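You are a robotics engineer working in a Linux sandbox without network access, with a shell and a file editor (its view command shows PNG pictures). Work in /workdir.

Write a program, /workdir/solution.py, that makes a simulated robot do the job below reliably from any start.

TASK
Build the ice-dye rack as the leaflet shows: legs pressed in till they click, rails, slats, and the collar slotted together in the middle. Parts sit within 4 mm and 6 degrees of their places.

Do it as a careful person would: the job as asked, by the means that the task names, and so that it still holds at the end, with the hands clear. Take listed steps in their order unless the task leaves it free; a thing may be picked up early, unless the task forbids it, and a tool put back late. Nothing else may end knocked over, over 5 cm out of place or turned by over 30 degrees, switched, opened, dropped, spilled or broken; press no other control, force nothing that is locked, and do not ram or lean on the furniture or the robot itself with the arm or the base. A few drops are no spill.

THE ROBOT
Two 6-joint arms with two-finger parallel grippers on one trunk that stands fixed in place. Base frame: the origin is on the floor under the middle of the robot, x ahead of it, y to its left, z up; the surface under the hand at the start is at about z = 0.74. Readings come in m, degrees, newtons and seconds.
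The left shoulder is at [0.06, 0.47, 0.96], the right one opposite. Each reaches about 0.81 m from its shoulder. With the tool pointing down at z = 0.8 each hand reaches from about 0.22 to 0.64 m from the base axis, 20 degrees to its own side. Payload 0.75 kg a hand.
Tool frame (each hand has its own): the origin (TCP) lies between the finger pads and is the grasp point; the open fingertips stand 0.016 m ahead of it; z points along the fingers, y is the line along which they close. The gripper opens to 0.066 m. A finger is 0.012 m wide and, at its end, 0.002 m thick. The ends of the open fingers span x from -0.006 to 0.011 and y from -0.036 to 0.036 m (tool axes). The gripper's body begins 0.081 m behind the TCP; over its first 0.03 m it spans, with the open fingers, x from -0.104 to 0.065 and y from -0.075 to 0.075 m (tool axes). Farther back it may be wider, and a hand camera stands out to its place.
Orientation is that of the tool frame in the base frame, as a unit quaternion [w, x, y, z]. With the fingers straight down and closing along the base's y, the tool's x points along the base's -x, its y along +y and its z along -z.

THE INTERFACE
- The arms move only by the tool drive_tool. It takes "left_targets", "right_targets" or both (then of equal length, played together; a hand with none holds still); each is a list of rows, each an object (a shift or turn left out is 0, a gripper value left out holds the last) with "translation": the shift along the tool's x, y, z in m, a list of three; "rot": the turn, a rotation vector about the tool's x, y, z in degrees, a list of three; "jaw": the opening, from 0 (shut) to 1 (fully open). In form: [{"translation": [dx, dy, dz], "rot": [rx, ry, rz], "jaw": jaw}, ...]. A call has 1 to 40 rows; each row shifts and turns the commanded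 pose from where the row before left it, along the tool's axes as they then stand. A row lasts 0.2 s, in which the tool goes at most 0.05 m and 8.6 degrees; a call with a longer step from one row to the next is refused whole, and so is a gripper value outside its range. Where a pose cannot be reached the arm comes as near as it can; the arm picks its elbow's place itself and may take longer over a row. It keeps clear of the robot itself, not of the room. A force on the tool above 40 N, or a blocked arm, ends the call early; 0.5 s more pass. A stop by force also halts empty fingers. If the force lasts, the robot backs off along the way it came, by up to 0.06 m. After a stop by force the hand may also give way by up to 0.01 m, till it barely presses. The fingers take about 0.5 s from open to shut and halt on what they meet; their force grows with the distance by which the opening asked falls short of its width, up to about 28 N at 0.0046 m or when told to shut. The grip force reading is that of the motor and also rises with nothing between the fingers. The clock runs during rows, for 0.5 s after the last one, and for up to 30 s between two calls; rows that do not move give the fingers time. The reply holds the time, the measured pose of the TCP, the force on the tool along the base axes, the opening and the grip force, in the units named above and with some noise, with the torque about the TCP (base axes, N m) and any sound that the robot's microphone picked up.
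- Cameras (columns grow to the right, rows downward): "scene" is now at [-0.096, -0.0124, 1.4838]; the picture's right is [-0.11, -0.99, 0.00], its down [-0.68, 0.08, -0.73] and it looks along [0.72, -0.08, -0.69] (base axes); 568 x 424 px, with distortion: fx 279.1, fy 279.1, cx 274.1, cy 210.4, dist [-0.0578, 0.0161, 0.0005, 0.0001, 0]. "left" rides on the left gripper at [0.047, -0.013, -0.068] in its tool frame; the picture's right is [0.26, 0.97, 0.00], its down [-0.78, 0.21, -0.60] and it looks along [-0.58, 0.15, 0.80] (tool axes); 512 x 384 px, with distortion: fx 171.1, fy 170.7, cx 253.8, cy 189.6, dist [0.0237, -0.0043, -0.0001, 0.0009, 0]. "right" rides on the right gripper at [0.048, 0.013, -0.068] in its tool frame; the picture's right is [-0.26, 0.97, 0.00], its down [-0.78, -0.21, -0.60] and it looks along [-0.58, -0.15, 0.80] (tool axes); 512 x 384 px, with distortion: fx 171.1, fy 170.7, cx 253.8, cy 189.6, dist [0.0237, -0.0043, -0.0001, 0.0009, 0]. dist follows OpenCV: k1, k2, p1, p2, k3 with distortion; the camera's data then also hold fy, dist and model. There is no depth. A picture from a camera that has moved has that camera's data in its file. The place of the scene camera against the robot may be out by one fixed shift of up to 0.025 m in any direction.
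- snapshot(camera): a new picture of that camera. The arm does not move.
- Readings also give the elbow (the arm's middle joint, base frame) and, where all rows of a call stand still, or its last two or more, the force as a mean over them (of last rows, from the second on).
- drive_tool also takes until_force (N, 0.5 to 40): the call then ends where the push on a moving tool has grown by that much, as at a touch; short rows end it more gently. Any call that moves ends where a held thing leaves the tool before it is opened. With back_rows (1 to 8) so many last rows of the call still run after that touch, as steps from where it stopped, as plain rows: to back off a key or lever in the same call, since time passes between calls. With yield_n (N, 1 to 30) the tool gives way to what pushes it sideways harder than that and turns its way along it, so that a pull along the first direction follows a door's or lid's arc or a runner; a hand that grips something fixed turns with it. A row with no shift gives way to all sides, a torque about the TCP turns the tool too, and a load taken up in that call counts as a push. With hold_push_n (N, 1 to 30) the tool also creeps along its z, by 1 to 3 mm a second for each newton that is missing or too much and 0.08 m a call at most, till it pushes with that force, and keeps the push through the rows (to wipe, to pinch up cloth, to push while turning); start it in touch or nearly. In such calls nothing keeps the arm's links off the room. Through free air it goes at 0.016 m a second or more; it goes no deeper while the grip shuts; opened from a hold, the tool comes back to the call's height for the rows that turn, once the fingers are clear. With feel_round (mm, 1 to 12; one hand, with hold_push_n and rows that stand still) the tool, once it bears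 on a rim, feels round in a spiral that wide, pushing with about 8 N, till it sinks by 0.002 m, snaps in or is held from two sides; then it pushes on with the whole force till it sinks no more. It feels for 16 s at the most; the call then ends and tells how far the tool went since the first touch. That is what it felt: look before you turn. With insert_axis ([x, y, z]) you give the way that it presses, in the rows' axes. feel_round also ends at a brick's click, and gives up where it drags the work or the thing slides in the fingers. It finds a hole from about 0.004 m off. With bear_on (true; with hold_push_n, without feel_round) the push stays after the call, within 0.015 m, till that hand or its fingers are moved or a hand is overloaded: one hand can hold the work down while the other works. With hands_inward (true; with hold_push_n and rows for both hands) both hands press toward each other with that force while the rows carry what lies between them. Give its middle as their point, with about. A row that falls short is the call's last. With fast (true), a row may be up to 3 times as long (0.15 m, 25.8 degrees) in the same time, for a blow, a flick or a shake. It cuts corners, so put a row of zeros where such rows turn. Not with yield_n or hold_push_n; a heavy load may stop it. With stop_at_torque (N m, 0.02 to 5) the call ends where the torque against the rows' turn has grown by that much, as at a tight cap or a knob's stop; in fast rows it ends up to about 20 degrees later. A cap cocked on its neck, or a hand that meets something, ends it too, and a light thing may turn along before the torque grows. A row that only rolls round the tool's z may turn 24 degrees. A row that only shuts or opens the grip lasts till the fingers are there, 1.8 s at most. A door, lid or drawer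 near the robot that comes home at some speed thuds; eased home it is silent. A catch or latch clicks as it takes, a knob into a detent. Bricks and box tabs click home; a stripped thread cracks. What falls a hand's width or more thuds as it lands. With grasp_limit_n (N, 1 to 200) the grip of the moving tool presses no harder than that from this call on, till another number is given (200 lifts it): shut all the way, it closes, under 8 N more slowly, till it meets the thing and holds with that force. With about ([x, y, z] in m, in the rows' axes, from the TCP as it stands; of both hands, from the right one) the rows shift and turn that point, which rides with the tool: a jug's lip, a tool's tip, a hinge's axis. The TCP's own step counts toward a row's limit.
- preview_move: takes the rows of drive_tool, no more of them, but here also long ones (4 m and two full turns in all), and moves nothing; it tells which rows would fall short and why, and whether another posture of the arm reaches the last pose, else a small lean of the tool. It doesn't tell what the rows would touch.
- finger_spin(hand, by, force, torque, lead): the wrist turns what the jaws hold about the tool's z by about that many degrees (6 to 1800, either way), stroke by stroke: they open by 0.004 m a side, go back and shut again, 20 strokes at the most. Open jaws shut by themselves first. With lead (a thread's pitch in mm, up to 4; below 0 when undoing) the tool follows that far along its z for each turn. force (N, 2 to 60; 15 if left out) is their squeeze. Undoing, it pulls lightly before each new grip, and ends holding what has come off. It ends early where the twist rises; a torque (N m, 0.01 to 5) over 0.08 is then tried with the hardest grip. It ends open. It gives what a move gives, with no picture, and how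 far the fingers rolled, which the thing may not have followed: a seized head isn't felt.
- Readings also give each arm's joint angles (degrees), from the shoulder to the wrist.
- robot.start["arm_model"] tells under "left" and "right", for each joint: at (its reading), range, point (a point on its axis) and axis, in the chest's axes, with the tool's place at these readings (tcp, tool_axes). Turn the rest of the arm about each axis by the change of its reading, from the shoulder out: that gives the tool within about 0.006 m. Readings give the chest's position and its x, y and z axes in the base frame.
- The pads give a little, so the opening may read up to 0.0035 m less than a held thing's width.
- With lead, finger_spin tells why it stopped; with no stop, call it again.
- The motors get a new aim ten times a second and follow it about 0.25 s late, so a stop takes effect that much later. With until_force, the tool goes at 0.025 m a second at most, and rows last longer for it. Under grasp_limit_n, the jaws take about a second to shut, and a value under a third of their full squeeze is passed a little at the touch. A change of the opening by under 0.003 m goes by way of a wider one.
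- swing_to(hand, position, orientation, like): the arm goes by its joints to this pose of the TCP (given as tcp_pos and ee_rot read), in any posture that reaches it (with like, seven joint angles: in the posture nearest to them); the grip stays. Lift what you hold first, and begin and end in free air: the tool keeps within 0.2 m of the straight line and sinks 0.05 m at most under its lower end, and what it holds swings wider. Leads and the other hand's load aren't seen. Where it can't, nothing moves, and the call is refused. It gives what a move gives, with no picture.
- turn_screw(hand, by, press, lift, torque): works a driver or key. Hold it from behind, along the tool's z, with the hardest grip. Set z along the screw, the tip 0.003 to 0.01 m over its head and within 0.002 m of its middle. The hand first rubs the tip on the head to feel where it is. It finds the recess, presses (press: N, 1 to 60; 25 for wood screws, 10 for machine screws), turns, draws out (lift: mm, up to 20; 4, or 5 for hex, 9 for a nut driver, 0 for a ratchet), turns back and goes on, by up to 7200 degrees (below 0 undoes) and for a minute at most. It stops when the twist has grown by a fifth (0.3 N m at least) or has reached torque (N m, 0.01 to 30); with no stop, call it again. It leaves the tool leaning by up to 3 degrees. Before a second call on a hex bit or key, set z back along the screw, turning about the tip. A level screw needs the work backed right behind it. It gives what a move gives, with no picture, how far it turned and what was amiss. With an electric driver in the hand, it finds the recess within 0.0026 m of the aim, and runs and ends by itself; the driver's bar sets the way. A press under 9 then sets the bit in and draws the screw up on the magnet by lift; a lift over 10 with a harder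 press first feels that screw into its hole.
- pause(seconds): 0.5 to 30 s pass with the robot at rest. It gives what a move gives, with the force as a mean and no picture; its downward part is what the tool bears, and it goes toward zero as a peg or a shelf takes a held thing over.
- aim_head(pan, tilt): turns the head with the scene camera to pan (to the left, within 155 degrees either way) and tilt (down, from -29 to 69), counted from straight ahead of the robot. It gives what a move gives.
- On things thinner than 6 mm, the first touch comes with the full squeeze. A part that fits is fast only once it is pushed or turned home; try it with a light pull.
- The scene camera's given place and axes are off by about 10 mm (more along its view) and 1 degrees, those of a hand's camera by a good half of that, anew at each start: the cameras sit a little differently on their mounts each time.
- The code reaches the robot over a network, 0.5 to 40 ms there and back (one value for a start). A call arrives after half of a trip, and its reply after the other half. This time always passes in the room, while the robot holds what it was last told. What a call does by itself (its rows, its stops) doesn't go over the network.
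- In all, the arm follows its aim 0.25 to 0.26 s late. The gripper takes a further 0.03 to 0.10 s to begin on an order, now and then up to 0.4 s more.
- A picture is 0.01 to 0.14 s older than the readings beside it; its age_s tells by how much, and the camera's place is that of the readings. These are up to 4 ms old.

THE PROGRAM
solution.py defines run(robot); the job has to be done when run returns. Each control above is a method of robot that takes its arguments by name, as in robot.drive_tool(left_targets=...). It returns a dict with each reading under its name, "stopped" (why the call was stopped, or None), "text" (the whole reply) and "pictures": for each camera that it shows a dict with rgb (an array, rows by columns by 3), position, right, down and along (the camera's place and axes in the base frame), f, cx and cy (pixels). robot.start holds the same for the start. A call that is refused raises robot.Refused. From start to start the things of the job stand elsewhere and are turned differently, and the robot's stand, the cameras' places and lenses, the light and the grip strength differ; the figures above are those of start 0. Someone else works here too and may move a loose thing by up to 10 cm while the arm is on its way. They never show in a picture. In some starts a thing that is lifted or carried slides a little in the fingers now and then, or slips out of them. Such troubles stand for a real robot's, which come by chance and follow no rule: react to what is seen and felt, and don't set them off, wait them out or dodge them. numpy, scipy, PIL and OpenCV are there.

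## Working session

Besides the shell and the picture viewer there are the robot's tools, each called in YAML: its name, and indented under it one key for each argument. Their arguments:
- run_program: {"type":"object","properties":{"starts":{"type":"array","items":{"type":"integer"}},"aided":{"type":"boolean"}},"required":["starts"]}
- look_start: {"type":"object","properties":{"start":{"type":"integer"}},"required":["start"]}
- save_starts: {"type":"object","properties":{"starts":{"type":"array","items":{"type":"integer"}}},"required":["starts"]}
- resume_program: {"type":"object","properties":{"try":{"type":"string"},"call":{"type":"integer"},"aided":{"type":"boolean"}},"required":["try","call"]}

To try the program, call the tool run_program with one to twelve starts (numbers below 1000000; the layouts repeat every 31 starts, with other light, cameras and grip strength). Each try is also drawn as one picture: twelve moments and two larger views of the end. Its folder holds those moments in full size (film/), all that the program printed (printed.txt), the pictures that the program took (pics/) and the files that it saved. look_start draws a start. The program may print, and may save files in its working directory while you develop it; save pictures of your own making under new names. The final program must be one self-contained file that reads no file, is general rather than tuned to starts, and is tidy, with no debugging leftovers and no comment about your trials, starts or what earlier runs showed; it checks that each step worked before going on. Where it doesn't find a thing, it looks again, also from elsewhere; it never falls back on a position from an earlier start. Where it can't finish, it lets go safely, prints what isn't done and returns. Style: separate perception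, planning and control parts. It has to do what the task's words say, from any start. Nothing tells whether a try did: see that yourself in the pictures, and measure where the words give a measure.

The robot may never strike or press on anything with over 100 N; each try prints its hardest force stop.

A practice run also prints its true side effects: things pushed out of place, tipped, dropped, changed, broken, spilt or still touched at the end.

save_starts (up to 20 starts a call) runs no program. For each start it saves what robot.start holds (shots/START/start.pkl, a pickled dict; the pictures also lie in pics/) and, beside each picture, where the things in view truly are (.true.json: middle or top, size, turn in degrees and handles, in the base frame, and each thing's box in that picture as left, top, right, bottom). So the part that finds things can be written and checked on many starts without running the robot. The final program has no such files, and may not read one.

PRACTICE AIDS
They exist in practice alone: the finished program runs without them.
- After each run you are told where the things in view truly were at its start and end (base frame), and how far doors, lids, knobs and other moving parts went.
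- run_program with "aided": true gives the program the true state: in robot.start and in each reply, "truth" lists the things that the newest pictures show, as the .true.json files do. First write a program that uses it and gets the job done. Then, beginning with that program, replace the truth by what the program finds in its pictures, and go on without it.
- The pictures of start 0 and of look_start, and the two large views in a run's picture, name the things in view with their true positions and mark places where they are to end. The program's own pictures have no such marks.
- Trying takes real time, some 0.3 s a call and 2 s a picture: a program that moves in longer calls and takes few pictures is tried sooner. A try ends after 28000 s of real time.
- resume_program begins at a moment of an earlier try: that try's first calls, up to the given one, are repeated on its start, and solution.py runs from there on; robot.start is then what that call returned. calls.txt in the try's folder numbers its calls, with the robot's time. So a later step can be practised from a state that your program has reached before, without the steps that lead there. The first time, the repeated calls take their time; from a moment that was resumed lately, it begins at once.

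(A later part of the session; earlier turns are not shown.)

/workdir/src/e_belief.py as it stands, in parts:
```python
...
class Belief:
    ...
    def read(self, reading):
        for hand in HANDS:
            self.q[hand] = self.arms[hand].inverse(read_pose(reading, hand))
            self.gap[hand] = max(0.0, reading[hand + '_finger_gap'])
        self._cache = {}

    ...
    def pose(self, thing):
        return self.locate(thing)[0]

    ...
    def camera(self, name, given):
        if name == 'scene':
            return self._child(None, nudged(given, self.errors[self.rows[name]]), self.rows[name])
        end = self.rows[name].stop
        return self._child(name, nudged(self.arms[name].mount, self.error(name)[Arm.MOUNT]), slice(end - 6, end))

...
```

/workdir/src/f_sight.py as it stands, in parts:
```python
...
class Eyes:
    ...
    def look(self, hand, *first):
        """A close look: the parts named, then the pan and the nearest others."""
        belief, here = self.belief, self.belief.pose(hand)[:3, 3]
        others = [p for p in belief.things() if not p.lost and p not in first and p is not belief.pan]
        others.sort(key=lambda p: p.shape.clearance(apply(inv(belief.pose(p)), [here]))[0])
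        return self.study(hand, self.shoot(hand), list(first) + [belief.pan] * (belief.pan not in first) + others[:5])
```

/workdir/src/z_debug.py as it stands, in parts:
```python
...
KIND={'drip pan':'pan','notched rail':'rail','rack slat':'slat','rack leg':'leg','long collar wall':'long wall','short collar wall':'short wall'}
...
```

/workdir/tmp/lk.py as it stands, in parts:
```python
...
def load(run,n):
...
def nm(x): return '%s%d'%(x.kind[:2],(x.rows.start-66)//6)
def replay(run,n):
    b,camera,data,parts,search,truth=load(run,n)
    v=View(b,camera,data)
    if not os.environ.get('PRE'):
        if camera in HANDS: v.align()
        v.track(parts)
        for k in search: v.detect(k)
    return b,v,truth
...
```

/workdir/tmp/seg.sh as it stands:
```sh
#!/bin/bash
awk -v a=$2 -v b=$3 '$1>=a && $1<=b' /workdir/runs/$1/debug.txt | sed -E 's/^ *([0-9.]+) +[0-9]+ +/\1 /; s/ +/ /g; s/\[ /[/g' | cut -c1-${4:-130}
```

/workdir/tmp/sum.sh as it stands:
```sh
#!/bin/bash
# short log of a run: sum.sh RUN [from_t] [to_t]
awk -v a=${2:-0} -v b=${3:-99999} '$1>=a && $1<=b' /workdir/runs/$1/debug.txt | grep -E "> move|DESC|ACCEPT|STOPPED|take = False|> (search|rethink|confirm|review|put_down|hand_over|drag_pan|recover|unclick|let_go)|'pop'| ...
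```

```bash
cd /workdir && ls runs | tail -8; tmp/sum.sh 017_start41 | head -90
```

```text
016_start10
016_start12
016_start14
016_start9
017_start35
017_start40
017_start41
017_start43
32 > search
32 MOVE c0.1 le18 r -15 -> r -15 seat(leg -105 68)
57 D True h 0.0 beside 0.5 ['snap']
60 ACCEPT? le18 [0. 0. 0.] 0.1 mm 0.1 deg
60 MOVE c0.0 le17 r 0 -> r 0 seat(leg -105 -68)
83 D True h -0.3 beside 0.5 ['snap']
87 ACCEPT? le17 [ 0. -0.  0.] 0.0 mm 0.2 deg
87 MOVE c1.1 le20 r -45 -> r -45 seat(leg 105 -68)
110 D True h 0.4 beside 0.5 ['snap']
114 ACCEPT? le20 [-0. -0.  0.] 0.0 mm 0.1 deg
114 MOVE c1.0 le19 l -45 -> l -45 seat(leg 105 68)
142 D True h 0.1 beside 0.3 ['snap']
146 ACCEPT? le19 [-0.  -0.   0.1] 0.1 mm 0.1 deg
146 > review 3
158 MOVE c2.4 ra2 r -30 -> r -30 seat(rail 0 -68)
188 D True h -0.7 beside 0.6 []
192 ACCEPT? ra2 [-0.1  0.2 -0.2] 0.3 mm 0.4 deg
192 MOVE c0.2 ra3 l 15 -> l 15 seat(rail 0 68)
218 D True h 0.4 beside 1.0 []
221 ACCEPT? ra3 [0.5 0.3 0.2] 0.6 mm 0.1 deg
221 > review 4
235 MOVE c0.1 sl13 l -15 -> l -15 seat(slat -72 0)
259 D True h 0.1 beside 1.6 []
262 ACCEPT? sl13 [ 0.5  1.3 -0. ] 1.4 mm 0.3 deg
262 MOVE c0.5 sl10 l -15 -> l -15 seat(slat -36 0)
286 D True h 0.4 beside 1.5 []
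289 ACCEPT? sl10 [ 0.3  2.  -0. ] 2.1 mm 0.2 deg
289 MOVE c0.8 sl12 l 45 -> l 45 seat(slat 72 0)
316 D True h 0.1 beside 1.2 []
320 ACCEPT? sl12 [ 0.1  0.8 -0.1] 0.8 mm 0.3 deg
320 MOVE c0.7 sl14 l -30 -> l -30 seat(slat 0 0)
348 D True h 1.2 beside 1.5 []
352 ACCEPT? sl14 [0.2 3.2 0.2] 3.2 mm 0.6 deg
352 > confirm sl14 seat(slat 0 0) 0.4
358 > confirm sl10 seat(slat -36 0) 2
361 MOVE c0.6 sl10 r -15 -> r -15 seat(slat 0 0)
371 > put_down sl10
381 MOVE c0.2 sl14 r -15 -> r -15 seat(slat 0 0)
385 < take = False
385 MOVE c0.3 sl14 r -15 -> r -15 seat(slat 0 0)
386 < take = False
386 > search
392 > review 4
404 MOVE c0.2 sl14 r -15 -> r -15 seat(slat 0 0)
429 D True h -0.8 beside 2.5 []
433 ACCEPT? sl14 [ 0.1 -1.5  0.1] 1.5 mm 0.3 deg
433 MOVE c0.5 sl10 r 15 -> r 15 seat(slat 36 0)
458 D True h 0.2 beside 1.8 []
462 ACCEPT? sl10 [ 0.1  0.3 -0. ] 0.3 mm 0.2 deg
462 MOVE c1.2 sl11 l -15 -> l -15 seat(slat -36 0)
470 < take = False
470 > search
473 > review 4
485 MOVE c2.8 sl11 l askew -15 -> l askew -15 seat(slat -36 0)
509 D True h -0.7 beside 1.2 []
513 ACCEPT? sl11 [ 0.4 -0.3 -0. ] 0.5 mm 0.3 deg
513 > review 5
525 MOVE c0.3 lo4 r 30 -> r 30 seat(long wall 0 46)
549 D True h 1.6 beside 0.7 []
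552 ACCEPT? lo4 [ 0.3  0.6 -0.1] 0.7 mm 1.4 deg
552 MOVE c0.1 lo5 r 15 -> r 15 seat(long wall 0 -46)
586 D True h 2.7 beside 0.3 []
590 ACCEPT? lo5 [-0.   0.5 -0.2] 0.5 mm 0.2 deg
590 > review 6
601 MOVE c0.0 sh7 r 0 -> r 0 seat(short wall -66 0)
632 D True h -0.5 beside 0.9 []
636 ACCEPT? sh7 [ 0.5  1.3 -0.2] 1.4 mm 0.7 deg
636 MOVE c0.4 sh8 r 30 -> r 30 seat(short wall 66 0)
665 D True h 0.4 beside 1.1 []
669 ACCEPT? sh8 [ 0.3  0.9 -0.1] 0.9 mm 0.2 deg
669 > review None
```

```bash
cd /workdir && tmp/seg.sh 017_start41 345 405 170 | grep -v steer | head -60; cat tmp/tr.py
```

```text
348.5 DESCENDED True h 1.2 beside 1.5 []
348.5 < lower = True
348.5 > release sl14 l[site [-5.5 0. 14.2] lean -30 open 23 c0.3] seat(slat 0 0)
349.7 < grip left 23 = 22.8
352.4 look 61 left pa1:0.69/0.3 d[-0.2 0.2 0.2] [-0.1 0. -0. ] sl14:0.94/0.7 d[1.8 0.3 -1.1] [-0.4 0.3 -0.3] sl10:0.85/0.6 sl12:0.77/0.8 sl13:0.97/0.5 ra3:0.78/0.1 ra2:0.
352.4 < release = 
352.4 ACCEPT? sl14 [0.2 3.2 0.2] 3.2 mm 0.6 deg
352.4 > confirm sl14 seat(slat 0 0) 0.4
352.4 > inspect sl14
358.3 look 62 right bo0:0.75/0.2 d[-0.3 -0.1 -0.2] [-0.1 -0. 0.1] pa1:0.80/0.5 d[-0.4 0.2 -0.1] [-0.1 -0. 0.2] ra2:0.80/0.5 ra3:0.82/0.5 lo5:0.96/0.7 sh8:0.92/0.8 sl10:0.
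358.3 < move = True
358.3 > confirm sl10 seat(slat -36 0) 2
358.3 > inspect sl10
361.2 look 63 right bo0:0.84/0.3 d[1.1 -1.2 -0.6] [0.2 0.1 0. ] pa1:0.85/0.5 d[0.9 -1.5 -0.4] [0.2 0.1 0. ] ra2:0.81/0.7 ra3:0.84/0.5 lo5:0.92/1.0 sl10:0.90/1.0 sl11:0.90
361.2 > move plan c0.6 sl10 r[site [-1.7 0. 14. ] lean -15 open 23 c0.5] -> r[site [-1.7 0. 14. ] lean -15 open 34 c0.0] seat(slat 0 0)
361.2 > take sl10 r[site [-1.7 0. 14. ] lean -15 open 23 c0.5]
363.6 look 64 right sl10:0.65/0.8 bad d[-0.3 0.3 0. ] [0.2 -0.2 -0.1] pa1:0.73/0.2 d[-0.2 0.4 0.4] [-0.1 -0. -0. ] sl14:0.76/0.9 bad sl13:0.81/0.8 ra3:0.74/0.3 ra2:0.77/0
365.1 look 65 right sl10:0.49/0.8 bad d[-0.2 -0.1 -0.5] [0.3 0.1 -0.1] pa1:0.70/0.2 d[-0. -0. -0.] [-0. 0. 0.] sl14:0.80/0.6 sl13:0.59/0.4 ra2:0.72/0.3 ra3:0.78/0.1
369.8 < grip right 0 = 10.9
369.8 < take = True
371.3 > deliver sl10 seat(slat 0 0)
371.3 < move = True
371.3 > put_down sl10
371.3 > deliver sl10 seat(slat 394 -344)
371.3 > lower sl10 r[site [1.1 -0. 12.6] lean -15 open 34 c0.5] seat(slat 394 -344) [-0. -0. 0. -0. 0. -0.]
375.2 look 66 right pa1:0.57/0.1 d[0.9 -1. 0.3] [0.1 0.1 0. ] sh8:0.91/0.6 lo5:0.95/0.5
378.6 < lower = True
378.6 > release sl10 r[site [1.1 -0. 12.6] lean -15 open 34 c0.5] seat(slat 394 -344)
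379.5 < grip right 34 = 33
381.9 look 67 right pa1:0.60/0.1 d[0.5 -0.4 -0.5] [0.1 0.1 0.1] sl10:0.98/0.8 d[-1.5 0.5 -1.4] [0.2 2.2 0. ] sh8:0.84/0.7 lo5:0.93/0.6
381.9 < release = 
381.9 > move plan c0.2 sl14 r[site [-21.7 0. 14. ] lean -15 open 34 c0.0] -> r[site [-21.7 0. 14. ] lean -15 open 34 c0.0] seat(slat 0 0)
381.9 > take sl14 r[site [-21.7 0. 14. ] lean -15 open 34 c0.0]
385.0 look 68 right sl14:0.97/0.8 d[-22.6 -11.3 20.7] [7.4 2.3 -0.3] pa1:0.78/0.3 d[0.6 1. 0.2] [-0.1 -0. -0.2] sl12:0.73/0.7 ra2:0.71/0.6 sl13:0.97/0.6 ra3:0.82/0.5 le20
385.0 < take = False
385.0 < move = True
385.0 > move plan c0.3 sl14 r[site [-1.7 0. 14. ] lean -15 open 34 c0.2] -> r[site [-1.7 0. 14. ] lean -15 open 34 c0.0] seat(slat 0 0)
385.0 > take sl14 r[site [-1.7 0. 14. ] lean -15 open 34 c0.2]
386.4 look 69 right sl14:0.08/0.7 LOST d[0.2 0.4 -0.2] [-0. 0. -0.] pa1:0.97/0.2 d[0.2 0.4 -0.2] [-0. 0. -0.] ra3:0.73/0.7 sl12:0.72/0.5 sl13:0.97/0.4
386.4 < take = False
386.4 < move = True
386.4 > search
392.5 look 70 left bo0:0.58/0.2 d[0.2 -0.6 -0.1] [0.1 0.1 0.2] pa1:0.84/0.4 d[0.8 -0.4 -0.3] [0.1 0.1 0.2] ra2:0.69/0.6 ra3:0.75/0.8 lo5:0.67/0.2 sl11:0.98/1.0 sl12:0.98/
392.5 < search = True
392.5 > review 4
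398.9 look 71 right bo0:0.70/0.2 d[0.5 0.5 0.3] [-0.1 0. 0. ] pa1:0.83/0.5 d[0.4 0.5 0.3] [-0.1 0. 0.1] ra2:0.76/0.6 ra3:0.81/0.6 lo5:0.95/0.9 sh8:0.92/1.0 sl11:0.96/0.8 
404.7 look 72 left bo0:0.78/0.2 d[-0.5 -0. -0.1] [0. -0. 0.] pa1:0.80/0.7 d[-0.5 0.1 -0.1] [0. -0. 0.] ra2:0.70/0.5 ra3:0.74/0.6 lo5:0.63/0.2 sl11:0.98/1.0 sl12:0.97/0.6 
404.7 > move plan c0.2 sl14 r[site [18.3 0. 14. ] lean -15 open 34 c0.0] -> r[site [18.3 0. 14. ] lean -15 open 34 c0.0] seat(slat 0 0)
# truth of parts in the pan's frame over a range of looks (only changes are shown).  usage: tr.py RUN prefix,prefix N0 N1
import sys,pickle,numpy as np,math,re
np.set_printoptions(precision=1,suppress=True,linewidth=200)
KIND={'drip pan':'pa','notched rail':'ra','rack slat':'sl','rack leg':'le','long collar wall':'lo','short collar wall':'sh'}
run,kinds,a,b=sys.argv[1],sys.argv[2].split(','),int(sys.argv[3]),int(sys.argv[4])
times={int(m[2]):float(m[1]) for m in re.finditer(r'^\s*(\S+)\s+\d+\s+look (\d+)',open(f'/workdir/runs/{run}/debug.txt').read(),re.M)}
pan=None; seen=[]
for n in range(1,b+1):
    try: tr=pickle.load(open(f'/workdir/runs/{run}/looks/{n:03d}.pkl','rb'))[5]
    except FileNotFoundError: break
    tr=tr['things'] if isinstance(tr,dict) else tr
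    if n==a and len(sys.argv)>5: print(tr[0])
    for t in tr:
        if t['name']=='drip pan': pan=t
    if n<a: continue
    th=math.radians(pan['yaw']); R=np.array([[math.cos(th),math.sin(th),0],[-math.sin(th),math.cos(th),0],[0,0,1]]); out=[]
    for t in tr:
        k=KIND.get(t['name'])
        if k in kinds:
            key=[x for x in t if 'turn' in x or 'yaw' in x][0]; c=np.array(t['centre']); sig=np.r_[c*1000,t[key],t.get('tilt',0)]
            if any(np.abs(sig-s).max()<1.1 for s in seen): continue
            seen.append(sig); p=R@(c-pan['centre'])*1000 if k!='pa' else c*1000
            out.append('%s%s y%.1f t%s'%(k,p,(t[key]-(k!='pa')*math.degrees(th)+45)%180-45,t.get('tilt','-')))
    if out: print(n,times.get(n),' '.join(out))
```

```bash
cd /workdir && python3 tmp/tr.py 017_start41 sl,pa 48 90
```

```text
48 267.4 pa[439. -35. 761.] y2.0 t0 sl[ 65.8 479.   -8. ] y88.0 t94 sl[-71.    0.5  69. ] y0.0 t0 sl[129.4 325.7   0. ] y88.0 t0 sl[ 50.8 164.3  -6. ] y95.0 t0 sl[ -9.8 293.5  -6. ] y14.0 t0
49 277.4 sl[-36.1  -1.7 123. ] y0.0 t1
50 278.6 sl[-34.1  -1.8  94. ] y0.0 t1
51 289.8 sl[-35.    1.2  69. ] y0.0 t0
54 307.8 sl[ 74.   -0.6 121. ] y-11.0 t89
55 309.0 sl[72.  -1.5 94. ] y-16.0 t88
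56 320.0 sl[72.1  0.5 69. ] y-3.0 t90
59 339.1 sl[ -0.  -1. 125.] y0.0 t0
60 340.3 sl[ 1. -0. 99.] y1.0 t1
61 352.4 sl[72.1  0.5 69. ] y-6.0 t90 sl[ 0.1  2.  69. ] y1.0 t0
66 375.2 sl[71.1  0.5 69. ] y47.0 t90 sl[ -58.5 -301.1   41. ] y59.0 t1
67 381.9 sl[ -54.6 -303.3   -6. ] y59.0 t0
75 419.3 sl[72.1  0.5 69. ] y51.0 t90 sl[ -4.    1.1 120. ] y0.0 t1
76 420.6 sl[-3.   1.1 98. ] y0.0 t1
77 433.0 sl[73.1  0.5 69. ] y2.0 t90 sl[ 1. -1. 69.] y0.0 t0
80 448.9 sl[ 34.9  -3.2 124. ] y0.0 t1
81 450.1 sl[34.9 -2.2 96. ] y0.0 t1
82 462.1 sl[73.1  0.5 69. ] y0.0 t90 sl[37.   0.7 69. ] y0.0 t0
84 469.6 sl[137.8 136.3  -6. ] y95.0 t0
90 501.1 sl[73.1  0.5 69. ] y5.0 t90 sl[-38.1  -1.7 129. ] y0.0 t1
```

```bash
cd /workdir && cat tmp/lk.py; cat tmp/m1.py; cat src/d_view.py
```

```text
# usage: lk.py RUNDIR N [N...]  replays looks and draws overlays.  env: S scale, BOX=x0,y0,x1,y1, PRE=1 (before update), G gamma, RAW=1
exec(open('/workdir/tmp/off.py').read())
def load(run,n):
    start=pickle.load(open(f'/workdir/runs/{run}/looks/start.pkl','rb'))
    st,camera,data,idx,search,truth=pickle.load(open(f'/workdir/runs/{run}/looks/{n:03d}.pkl','rb'))
    b=Belief(start); e,P,parts,q,gap,seen=st
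    b.errors,b.P,b.q,b.gap,b.seen_at=e,P,q,gap,seen
    for p,d in zip(b.parts,parts):
        d=dict(d); d['parent']=b.parts[d['parent']] if isinstance(d['parent'],int) else d['parent']
        if d['seat']:
            s=Seat.__new__(Seat); vars(s).update(d['seat']); d['seat']=s
        vars(p).update(d)
    b._cache={}
    data=dict(data,rgb=cv2.imdecode(data['rgb'],1))
    return b,camera,data,[b.parts[i] for i in idx],search,truth
def nm(x): return '%s%d'%(x.kind[:2],(x.rows.start-66)//6)
def replay(run,n):
    b,camera,data,parts,search,truth=load(run,n)
    v=View(b,camera,data)
    if not os.environ.get('PRE'):
        if camera in HANDS: v.align()
        v.track(parts)
        for k in search: v.detect(k)
    return b,v,truth
if __name__=='__main__' and sys.argv[0].endswith('lk.py'):
    ims=[]; box=os.environ.get('BOX'); box=box and [int(x) for x in box.split(',')]
    for n in map(int,sys.argv[2:]):
        b,v,truth=replay(sys.argv[1],n)
        print(n,v.name,' '.join('%s:%.2f/%.1f%s'%(nm(p),m.score,m.seen,'' if m.good else '!') for p,m in v.matches.items()))
        S=int(os.environ.get('S',2)); G=float(os.environ.get('G',1))
        if os.environ.get('RAW'): ims.append(draw(v.picture,[],flip=v.name!='scene',scale=S,box=box,gamma=G))
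        ims.append(overlay(v,S,box,G))
    grid(ims,int(os.environ.get('C',2)))
# details of the tight and wide match of one part. usage: m1.py RUN partname N...
exec(open('/workdir/tmp/lk.py').read().split("if __name__")[0])
ims=[]
for a in sys.argv[2:]:
    n,pn=a.split(':'); b,camera,data,parts,search,truth=load(sys.argv[1],int(n)); v=View(b,camera,data); v.align()
    part=next(p for p in b.parts if nm(p)==pn); v.track(parts[:parts.index(part)])
    T,S=v._expect(part)
    print(a,'prior sd',np.sqrt(np.diag(both(T[:3,:3]).T@S@both(T[:3,:3])))/np.r_[[MM]*3,[DEG]*3])
    for lab,SS in (('tight',S),('wide',S+b.wander(part))):
        m=Match(v,part.shape,T,SS,v._blockers(part)); d=both(T[:3,:3]).T@difference(m.pose,T)
        e=m._edges(m.pose); off,q=e.search(2)
        print('  ',lab,'score %.2f bal %.2f surprise %.1f'%(m.score,m.balance,m.surprise),d[:3]*1000,d[3:]/DEG,'rim n',e.rim.sum(),'lowq %.2f'%(q[e.rim]<.2).mean(),'far %.2f'%((np.abs(off)>.9)&(q>=.2))[e.rim].mean())
        c=e.uv.mean(0).astype(int); x,y=np.clip(c-(80,110),0,(512-160,384-220))
        if lab=='tight' or os.environ.get('W'): ims.append(draw(v.picture,[(e.uv[q<.2],(255,0,255)),(e.uv[(q>=.2)&(abs(off)<.9)],(0,255,0)),(e.uv[(q>=.2)&(abs(off)>=.9)],(0,255,255))],True,3,(x,y,x+160,y+220),0.8))
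grid(ims,4)


# ======================================================================================
# Perception, part 1: one picture
# ======================================================================================
GAMMA = 2.2


def ramp(value, low, high):
    return np.clip((value - low) / (high - low), 0, 1)


def sample(image, uv):
    """Bilinear look-up of an image at pixel positions of any leading shape."""
    flat = np.asarray(uv, np.float32).reshape(-1, 2)
    rows = -(-max(len(flat), 1) // 1024)
    grid = np.zeros((rows * 1024, 2), np.float32)
    grid[:len(flat)] = flat
    values = cv2.remap(image, grid.reshape(rows, 1024, 2), None, cv2.INTER_LINEAR, borderMode=cv2.BORDER_REPLICATE)
    return values.reshape((-1,) + image.shape[2:])[:len(flat)].reshape(np.shape(uv)[:-1] + image.shape[2:])


class Picture:
    """A camera picture with its lens, and maps of how well each pixel matches the parts' colours."""

    def __init__(self, data):
        self.rgb = np.asarray(data['rgb'], np.float32)
        self.height, self.width = self.rgb.shape[:2]
        self.focal = np.array([data['f'], data.get('fy', data['f'])])
        self.centre = np.array([data['cx'], data['cy']])
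        self.dist = np.array(data.get('dist', np.zeros(5)), float)
        self.given = camera_pose(data)
        self.smooth = cv2.GaussianBlur(self.rgb, (0, 0), 0.6)
        self.light = cv2.GaussianBlur((self.rgb / 255) ** GAMMA, (0, 0), 0.6)
        self.maps, self.slopes = self._colour_maps(), {}

    def _colour_maps(self):
        logs = np.log(self.smooth + 10)
        coarse = logs[::4, ::4].reshape(-1, 3)
        tint = coarse - coarse[:, 1:2]
        plain = (coarse[:, 1] > math.log(70)) & (coarse.max(1) < math.log(255)) & (np.abs(tint).max(1) < 0.6)
        plain &= (tint[:, 0] > -0.1) & (tint[:, 2] < 0.1)
        if plain.sum() > 200:
            warmth = tint[:, 0] - tint[:, 2]
            logs = logs - np.median(tint[plain & (warmth <= np.percentile(warmth[plain], 45))], 0).astype(np.float32)
        r, g, b = np.moveaxis(logs, 2, 0)
        self.level = np.ascontiguousarray((r + g + b) / 3)
        tinted = np.maximum(np.maximum(r, g), b) - np.minimum(np.minimum(r, g), b)
        self.neutral = ramp(tinted, 0.42, 0.2)
        return {'green': ramp(g - np.maximum(r, b), 0.08, 0.3) * ramp(b - r, 0.42, 0.25),
                'blue': ramp(b - np.maximum(r, g), 0.1, 0.4),
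                'orange': ramp(r - g, 0.2, 0.45) * ramp(r - b, 0.4, 0.7),
                'grey': ramp(tinted, 0.24, 0.1)}

    def project(self, points):
        """Pixels of points given in the camera's frame."""
        xy = points[..., :2] / np.maximum(points[..., 2:], 1e-3)
        x, y = xy[..., 0], xy[..., 1]
        r2 = np.minimum(x * x + y * y, 4.0)
        k1, k2, p1, p2, k3 = self.dist
        radial = 1 + r2 * (k1 + r2 * (k2 + r2 * k3))
        bent = np.stack([x * radial + 2 * p1 * x * y + p2 * (r2 + 2 * x * x),
                         y * radial + 2 * p2 * x * y + p1 * (r2 + 2 * y * y)], -1)
        return bent * self.focal + self.centre

    def rays(self, uv):
        """Directions in the camera's frame, with z = 1, through pixels."""
        points = np.concatenate([(uv - self.centre) / self.focal, np.ones(np.shape(uv)[:-1] + (1,))], -1)
        for _ in range(5):
            points[..., :2] += (uv - self.project(points)) / self.focal
        return points

    def inside(self, uv, margin=4):
        return ((uv[..., 0] > margin) & (uv[..., 0] < self.width - 1 - margin)
                & (uv[..., 1] > margin) & (uv[..., 1] < self.height - 1 - margin))

    def paint(self, mask, points):
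        """Fills the outline of a convex solid whose corners are given in the camera's frame."""
        ahead = points[:, 2] > 0.005
        if ahead.any():
            front, back = points[ahead][:, None], points[~ahead][None]
            cuts = front + (back - front) * (front[..., 2:] - 0.005) / (front[..., 2:] - back[..., 2:])
            uv = self.project(np.vstack([points[ahead], cuts.reshape(-1, 3)]))
            cv2.fillConvexPoly(mask, cv2.convexHull(np.round(uv.clip(-8000, 8000) * 4).astype(np.int32)), 1, cv2.LINE_8, 2)

    def slope(self, colour, blur):
        """A saturated gradient field that points into things of that colour (or toward the brighter side)."""
        key = (colour if colour in self.maps else 'level', blur)
        if key not in self.slopes:
            soft = cv2.GaussianBlur(self.maps.get(colour, self.level), (0, 0), blur)
            field = np.dstack([cv2.Sobel(soft, cv2.CV_32F, *order, scale=1 / 8) for order in ((1, 0), (0, 1))])
            knee = (0.12 if colour in self.maps else 0.07) / math.hypot(blur, 0.9)
            self.slopes[key] = field / (np.linalg.norm(field, axis=2, keepdims=True) + np.float32(knee))
        return self.slopes[key]


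class Edges:
    """The edge samples of one shape as a picture should show them."""

    def __init__(self, picture, shape, T, blockers=(), cover=None, spacing=1.5):
        """T is the shape's pose in the camera's frame; blockers are (shape, pose) pairs; cover masks the fingers."""
        self.picture, self.shape = picture, shape
        eye = inv(T)[:3, 3]
        table = shape.outline(eye)
        points = apply(T, table[:, :3])
        uv = picture.project(points)
        step = picture.project(points + table[:, 3:6] @ T[:3, :3].T) - uv
        length = np.linalg.norm(step, axis=1)
        normal = unit(step)[:, ::-1] * (1, -1)

        def across(vectors):
            return ((picture.project(points + 0.1 * vectors @ T[:3, :3].T) - uv) * normal).sum(1) * 10

        normal *= np.where(across(table[:, 6:9] * MM) > 0, -1, 1)[:, None]
        rim, near, far = table[:, 9] > 0, np.abs(across(table[:, 11:14])), np.abs(across(table[:, 14:17]))
        keep = (points[:, 2] > 0.02) & (rim | (np.minimum(near, far) > 2.5))
        ticks = np.floor(np.cumsum(np.where(keep, np.minimum(length, spacing), 0)) / spacing + 0.5)
        keep &= np.diff(ticks, prepend=0) > 0
        keep[keep] = ~shape.hides(eye, table[keep, :3])
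        self.possible = int((keep & rim).sum())
        keep &= picture.inside(uv)
        if cover is not None:
            keep[keep] = ~cover[uv[keep, 1].astype(int), uv[keep, 0].astype(int)]
        for other, placed in blockers:
            if keep.any():
                back = inv(placed)
                keep[keep] = ~other.hides(back[:3, 3], apply(back, points[keep]))
        self.local, self.uv, self.normal, self.rim = table[keep, :3], uv[keep], normal[keep], rim[keep]
        self.weight = table[keep, 10] * np.maximum(length[keep], spacing) / 1.5
        self.count = len(self.uv)

    def subset(self, rows):
        part = copy.copy(self)
        for name in ('local', 'uv', 'normal', 'rim', 'weight'):
            setattr(part, name, getattr(self, name)[rows])
        part.count = len(part.uv)
        return part

    def search(self, reach):
        """For each sample, the offset along its normal to the best edge within reach pixels, and its quality."""
        picture, colour = self.picture, self.shape.colour
        steps = np.arange(-2 * reach - 5, 2 * reach + 6) * 0.5
        line = self.uv[:, None] + self.normal[:, None] * steps[:, None]
        side = self.normal[:, None, ::-1] * (0.8, -0.8)
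        profile = (sample(picture.smooth, line - side) + sample(picture.smooth, line + side)) / 2
        change = profile[:, 2:] - profile[:, :-2]
        strength = np.linalg.norm(change, axis=2)[:, 3:-3]
        left, here, right = strength[:, :-2], strength[:, 1:-1], strength[:, 2:]
        noise = 2.0 + 0.02 * profile[:, 5:-5].mean(2)
        quality = here ** 2 / (here ** 2 + noise ** 2 * 2) * (here >= left) * (here > right)
        rim = self.rim[:, None]
        if colour in picture.maps:
            member = sample(picture.maps[colour], line)
            a, b = np.maximum(member[:, 1:-9], member[:, :-10]), member[:, 10:]
            quality *= np.where(rim, a * (1 - 0.7 * b), 0.6 * a * b)
        elif colour == 'dark':
            contrast = np.log((profile[:, :-10].mean(2) + 10) / (profile[:, 10:].mean(2) + 10))
            quality *= np.where(rim, ramp(contrast, -0.05, -0.4), 0.3 * ramp(np.abs(contrast), 0.5, 0.3))
        else:
            quality *= (change.sum(2)[:, 4:-4] < 0) * sample(picture.neutral, line)[:, 3:-7]
        offsets = steps[5:-5]
        best = (quality * np.exp(-0.5 * (offsets / (0.8 * reach)) ** 2)).argmax(1)
        rows = np.arange(self.count)
        return self.pinpoint(offsets[best]), quality[rows, best]

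    def pinpoint(self, offsets):
        """Refines edge offsets in linear light, where blur doesn't favour the brighter side."""
        steps = np.arange(-5, 6) * 0.5
        line = self.uv[:, None] + self.normal[:, None] * (offsets[:, None] + steps)[..., None]
        side = self.normal[:, None, ::-1] * (0.8, -0.8)
        profile = sample(self.picture.light, line - side) + sample(self.picture.light, line + side)
        change = profile[:, 2:] - profile[:, :-2]
        rise = (change * unit(change[:, 3:6].sum(1))[:, None]).sum(2)
        peak = rise[:, 2:-2].argmax(1) + 2
        rows = np.arange(self.count)
        l, c, r = rise[rows, peak - 2], rise[rows, peak], rise[rows, peak + 2]
        return offsets + steps[peak + 1] + (0.5 * (l - r) / np.minimum(l - 2 * c + r, -1e-6)).clip(-0.5, 0.5)

    def gradient(self, points):
        """How each sample's offset along its normal changes with its position in the camera's frame."""
        pull = self.normal * self.picture.focal / points[:, 2:]
        return np.c_[pull, -(pull * points[:, :2]).sum(1) / points[:, 2]]

    def agreement(self, uv, blur):
        """Per sample, how well the picture shows its edge at the pixels uv (any number of trials)."""
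        along = -(sample(self.picture.slope(self.shape.colour, blur), uv) * self.normal.astype(np.float32)).sum(-1)
        return np.where(self.rim, -along if self.shape.colour == 'dark' else along, 0) * self.picture.inside(uv, 1)


def square_root(covariance):
    values, vectors = np.linalg.eigh(covariance)
    return vectors * np.sqrt(values.clip(0, None))


def image_motion(picture, camera, points, pivot):
    """Pixel motion (N, 2, 6) of points (camera frame) per nudge about pivot, given in the camera's parent frame."""
    depth = points[:, 2]
    rows = np.zeros((len(points), 2, 3))
    rows[:, 0, 0], rows[:, 1, 1] = picture.focal[0] / depth, picture.focal[1] / depth
    rows[:, :, 2] = -picture.focal * points[:, :2] / depth[:, None] ** 2
    rows = rows @ camera[:3, :3].T
    return np.concatenate([rows, cross((apply(camera, points) - pivot)[:, None], rows)], 2)


def best_overlay(edge_sets, motions, root, rng, trials=1500):
    """The likeliest displacement (a draw from root @ normal) that lays the silhouettes onto the picture's edges."""
    total = sum(e.rim.sum() for e in edge_sets)
    picks = [np.flatnonzero(e.rim)[::max(1, round(min(total / 260, e.rim.sum() / 25)))] for e in edge_sets]
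    modes = [m[p] @ root for m, p in zip(motions, picks)]
    stacked = np.concatenate(modes).reshape(-1, root.shape[1])
    if len(stacked) < 16:
        return np.zeros(len(root))
    _, size, basis = np.linalg.svd(stacked / math.sqrt(len(stacked) / 2), full_matrices=False)
    if size[0] < 0.8:
        return np.zeros(len(root))
    modes = [(m @ basis.T).astype(np.float32) for m in modes]
    parts = [e.subset(p) for e, p in zip(edge_sets, picks)]
    worth = sum(e.weight.clip(0, 1).sum() for e in parts)
    draws = rng.normal(size=(int(trials * min(1, size[0] * size[1] / 30 + 0.15)), len(size))) * 1.3
    draws[:, 3:] *= 0.3
    draws[0] = 0
    for blur, spread in ((3.0, 2.0), (2.0, 1.2), (1.2, 0.6), (1.0, 0.3), (0.8, 0)):
        score = -0.004 * (draws ** 2).sum(1)
        for e, m in zip(parts, modes):
            uv = e.uv.astype(np.float32) + (draws.astype(np.float32) @ m.reshape(-1, len(size)).T).reshape(len(draws), -1, 2)
            score += e.agreement(uv, blur) @ e.weight.clip(0, 1) / worth
        best = draws[np.argsort(-score)[:int(4 + 10 * spread)]]
        noise = rng.normal(size=(300 // len(best), len(best), len(size))) * np.minimum(spread / (size + 1e-9), 0.6)
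        noise[0] = 0
        draws = (best + noise).reshape(-1, len(size))
    return root @ basis.T @ best[0]
```

```bash
cd /workdir && cat > tmp/s1.py <<'EOF'
# believed minus true position (pan frame) of parts on the rack after each look. usage: s1.py RUN kinds N0 N1
exec(open('/workdir/tmp/lk.py').read().split("if __name__")[0])
np.set_printoptions(precision=1,suppress=True,linewidth=200)
run,kinds,a,z=sys.argv[1],sys.argv[2].split(','),int(sys.argv[3]),int(sys.argv[4])
pan=None; known=[]
for n in range(1,z+1):
    try: st,camera,data,idx,search,tr=pickle.load(open(f'/workdir/runs/{run}/looks/{n:03d}.pkl','rb'))
    except FileNotFoundError: break
    tr=tr['things'] if isinstance(tr,dict) else tr
    for t in tr:
        if t['name']=='drip pan': pan=t
    if n<a: continue
    b,v,_=replay(run,n); out=[]
    P=b.pose(b.pan); 
    for p in b.parts[2:]:
        if p.kind[:2] in kinds and p.parent is b.pan and p in v.matches:
            rel=b.pose(p)[:3,3]-P[:3,3]
            c=[np.array(t['centre'])-pan['centre'] for t in tr if KIND.get(t['name'])==p.kind]
            if c:
                d=min((rel-x for x in c),key=norm); out.append('%s %.2f bel%.1f err%s'%(nm(p),v.matches[p].score,p.local[1,3]*1000,P[:3,:3].T@d*1000))
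    if out: print(n,camera[0],'pan err',P[:3,:3].T@(P[:3,3]-pan['centre'])*1000,' | '.join(out))
EOF
timeout 500 python3 tmp/s1.py 017_start41 sl 46 72 | cut -c1-220
```

```text
46 l pan err [-0.5 -3.4 -0.1] sl13 0.98 bel1.3 err[-0.5  1.4  0.7]
49 l pan err [-0.5 -3.3 -0.1] sl13 0.81 bel1.0 err[-0.3  1.2  0.6]
50 l pan err [-0.5 -3.3 -0.1] sl13 0.70 bel0.8 err[-0.2  1.   0.5]
51 l pan err [-0.3 -3.4 -0.1] sl10 0.98 bel2.0 err[-0.8  1.1  0.7] | sl13 0.83 bel0.6 err[-0.2  1.8  0.4]
54 l pan err [-0.1 -3.7 -0.1] sl10 0.97 bel1.0 err[-0.7  0.2  0.5]
55 l pan err [-0.1 -3.7 -0.1] sl10 0.98 bel1.0 err[-0.6  0.1  0.5]
56 l pan err [-0.7 -4.  -0.1] sl10 0.97 bel0.9 err[ 0.4 -0.1  0.5] | sl12 0.93 bel0.8 err[ 0.  -0.2  0.6]
59 l pan err [-0.6 -3.7 -0.1] sl10 0.96 bel0.9 err[ 0.4 -0.1  0.4] | sl12 0.98 bel0.5 err[-0.1 -0.3  0.5] | sl13 0.98 bel-0.0 err[0.8 0.9 0.4]
60 l pan err [-0.7 -3.5 -0.1] sl10 0.96 bel1.0 err[ 0.5 -0.   0.2] | sl12 0.98 bel0.5 err[-0.  -0.4  0.6] | sl13 0.98 bel-0.2 err[0.9 0.7 0.4]
61 l pan err [-0.5 -3.7 -0.1] sl10 0.85 bel1.1 err[0.5 0.  0.2] | sl12 0.77 bel0.6 err[-0.  -0.3  0.5] | sl13 0.97 bel-0.3 err[-0.2  0.6  0.4] | sl14 0.94 bel3.2 err[0.1 1.2 0.9]
62 r pan err [-0.6 -3.6 -0.1] sl10 0.97 bel0.8 err[ 0.5 -0.2  0.2] | sl12 0.97 bel0.6 err[-0.  -0.4  0.6] | sl13 0.98 bel0.1 err[-0.2  1.1  0.4] | sl14 0.81 bel3.2 err[-0.8  1.2  2.6]
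63 r pan err [-0.5 -3.6 -0.2] sl10 0.89 bel0.8 err[ 0.8 -0.2 -3.7] | sl12 0.98 bel0.7 err[-0.  -0.3  0.6] | sl13 0.71 bel0.0 err[-0.2  1.1  0.4]
64 r pan err [-0.5 -3.6 -0.2] sl13 0.81 bel0.0 err[-0.2  1.1  0.4]
65 r pan err [-0.4 -3.6 -0.2] sl13 0.59 bel0.0 err[-0.2  1.1  0.4]
68 r pan err [-0.9 -2.2 -0.2] sl12 0.73 bel0.9 err[0.9 0.3 0.6] | sl13 0.97 bel0.0 err[0.7 0.6 0.4]
69 r pan err [-1.  -2.2 -0.2] sl12 0.71 bel0.9 err[0.9 0.3 0.6] | sl13 0.97 bel0.1 err[0.7 0.6 0.4]
70 l pan err [-1.  -1.3 -0.2] sl12 0.98 bel0.8 err[0.9 0.3 0.5] | sl13 0.98 bel0.0 err[0.7 0.6 0.4]
71 r pan err [-0.9 -1.1 -0.2] sl12 0.97 bel0.8 err[0.9 0.3 0.6] | sl13 0.98 bel-0.0 err[0.6 0.5 0.4]
72 l pan err [-0.7 -0.8 -0.2] sl12 0.97 bel0.7 err[0.8 0.2 0.5] | sl13 0.90 bel-0.2 err[0.5 0.3 0.3]
```

```bash
cd /workdir && S=2 RAW=1 BOX=80,40,432,300 timeout 100 python3 tmp/lk.py 017_start41 63
```

```text
63 right bo0:0.84/0.3 pa1:0.85/0.5 ra2:0.81/0.7 ra3:0.83/0.5 lo5:0.93/1.0 sl10:0.89/1.0 sl11:0.90/0.5 sl12:0.98/0.6 sl13:0.71/1.0 sl14:0.88/1.0 le18:0.79/0.2
```

View /workdir/tmp/a.png

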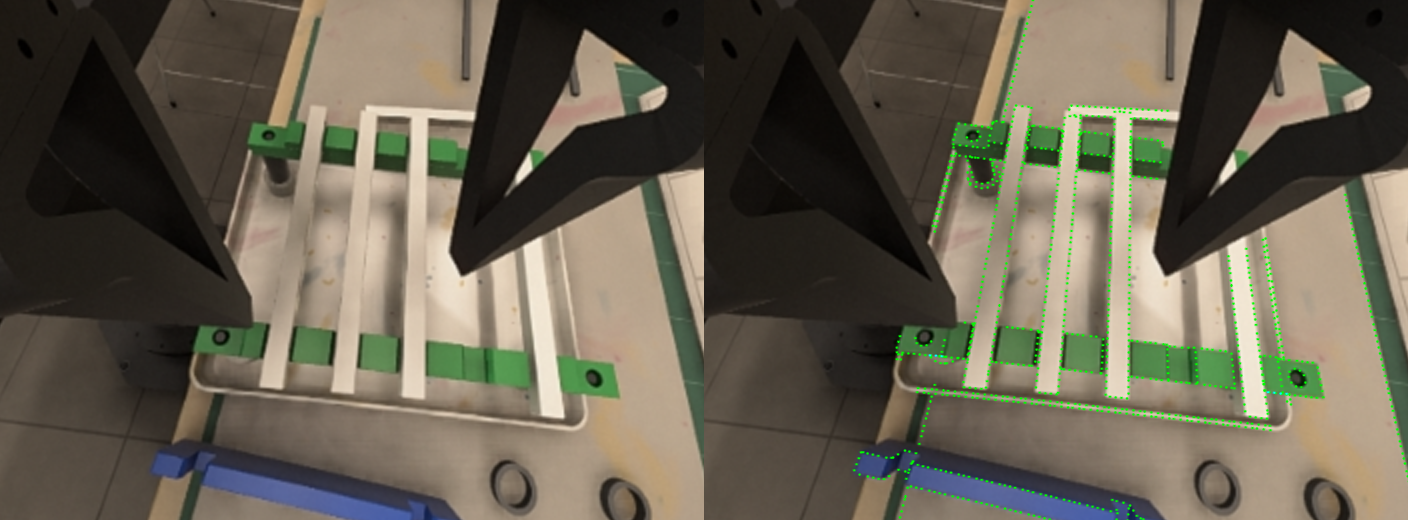

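```bash
cd /workdir && S=1 RAW=1 C=2 timeout 100 python3 tmp/lk.py 017_start41 68 && timeout 100 python3 tmp/m1.py 017_start41 68:sl14 62:sl10 62:sl14; S=1 RAW=1 C=2 timeout 100 python3 tmp/lk.py 017_start41 68
```

```text
68 right sl14:0.97/0.8 pa1:0.78/0.3 sl12:0.73/0.7 ra2:0.78/0.6 sl13:0.97/0.6 ra3:0.81/0.5 le20:0.62/0.2
68:sl14 prior sd [5.25 2.12 2.68 2.75 1.47 1.1 ]
   tight score 0.97 bal 0.99 surprise 6.8 [-27.1   12.73 -13.17] [ 7.32 -2.26 -1.73] rim n 154 lowq 0.00 far 0.47
   wide score 0.96 bal 0.98 surprise 2.6 [-6.2   8.71  6.39] [ 1.53 -3.39 -2.19] rim n 202 lowq 0.04 far 0.00
62:sl10 prior sd [0.39 0.24 0.3  0.62 0.15 0.09]
   tight score 0.97 bal 0.68 surprise 2.3 [0.54 0.11 0.09] [-0.3  -0.03  0.1 ] rim n 204 lowq 0.01 far 0.01
   wide score 0.98 bal 0.93 surprise 1.1 [ 1.63  1.51 -3.74] [-0.43 -1.24 -0.31] rim n 201 lowq 0.00 far 0.00
62:sl14 prior sd [2.07 1.15 0.96 1.19 0.94 0.9 ]
   tight score 0.81 bal 0.82 surprise 2.8 [-0.03 -0.94  1.82] [-0.38  1.49  0.89] rim n 192 lowq 0.17 far 0.01
   wide score 0.78 bal 0.59 surprise 0.7 [-5.93  0.5  -0.53] [ 0.15 -0.37 -0.19] rim n 186 lowq 0.21 far 0.01
68 right sl14:0.97/0.8 pa1:0.78/0.3 sl12:0.73/0.7 ra2:0.78/0.6 sl13:0.97/0.6 ra3:0.81/0.5 le20:0.62/0.2
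```

View /workdir/tmp/a.png

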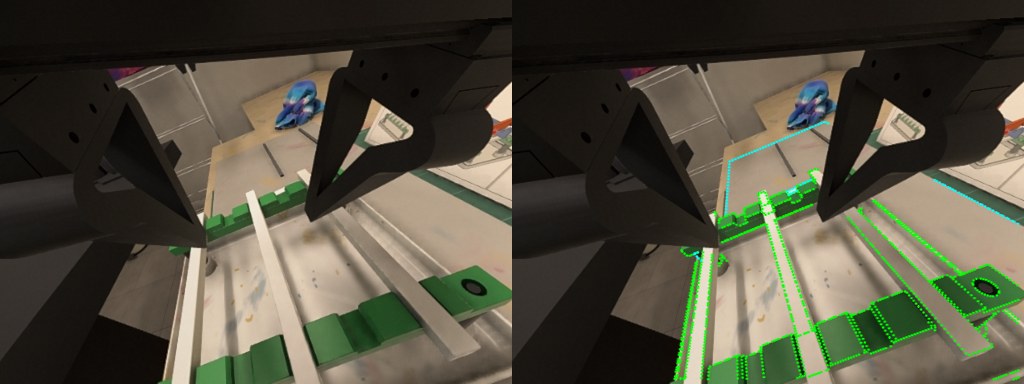

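```bash
cd /workdir && tmp/sum.sh 017_start35 | grep -n -E "lo[0-9]|sh[0-9]|D " | tail -32 | head -14; grep -n "release sh" runs/017_start35/debug.txt | head -2
```

```text
28:337 D False h 5.6 beside 1.6 []
29:350 D True h 1.4 beside 1.0 []
32:377 D True h 0.1 beside 0.7 []
35:404 D True h -0.3 beside 0.5 []
38:430 D True h -0.1 beside 0.8 []
41:442 MOVE c0.4 lo4 r 30 -> r 30 seat(long wall 0 -46)
42:470 D True h 0.7 beside 0.9 []
43:473 ACCEPT? lo4 [-0.2  1.7 -0.1] 1.7 mm 0.4 deg
44:473 MOVE c0.2 lo5 r -15 -> r -15 seat(long wall 0 46)
45:496 D True h 2.1 beside 0.5 []
46:500 ACCEPT? lo5 [-0.7 -0.3  0.2] 0.7 mm 0.3 deg
48:512 MOVE c2.3 sh8 r -45 -> r -45 seat(short wall 66 0)
50:515 MOVE c2.5 sh8 r -45 -> r -45 seat(short wall 66 0)
51:542 D False h 18.6 beside 3.4 []
545: 556.4   35    > release sh8 r[site [ 6.4 -0.  20.1] lean -45 open 32 c1.6] seat(short wall 66 0)
585: 590.0   36    > release sh7 r[site [ 1.6 -0.  19.1] lean -15 open 32 c0.0] seat(short wall -66 0)
```

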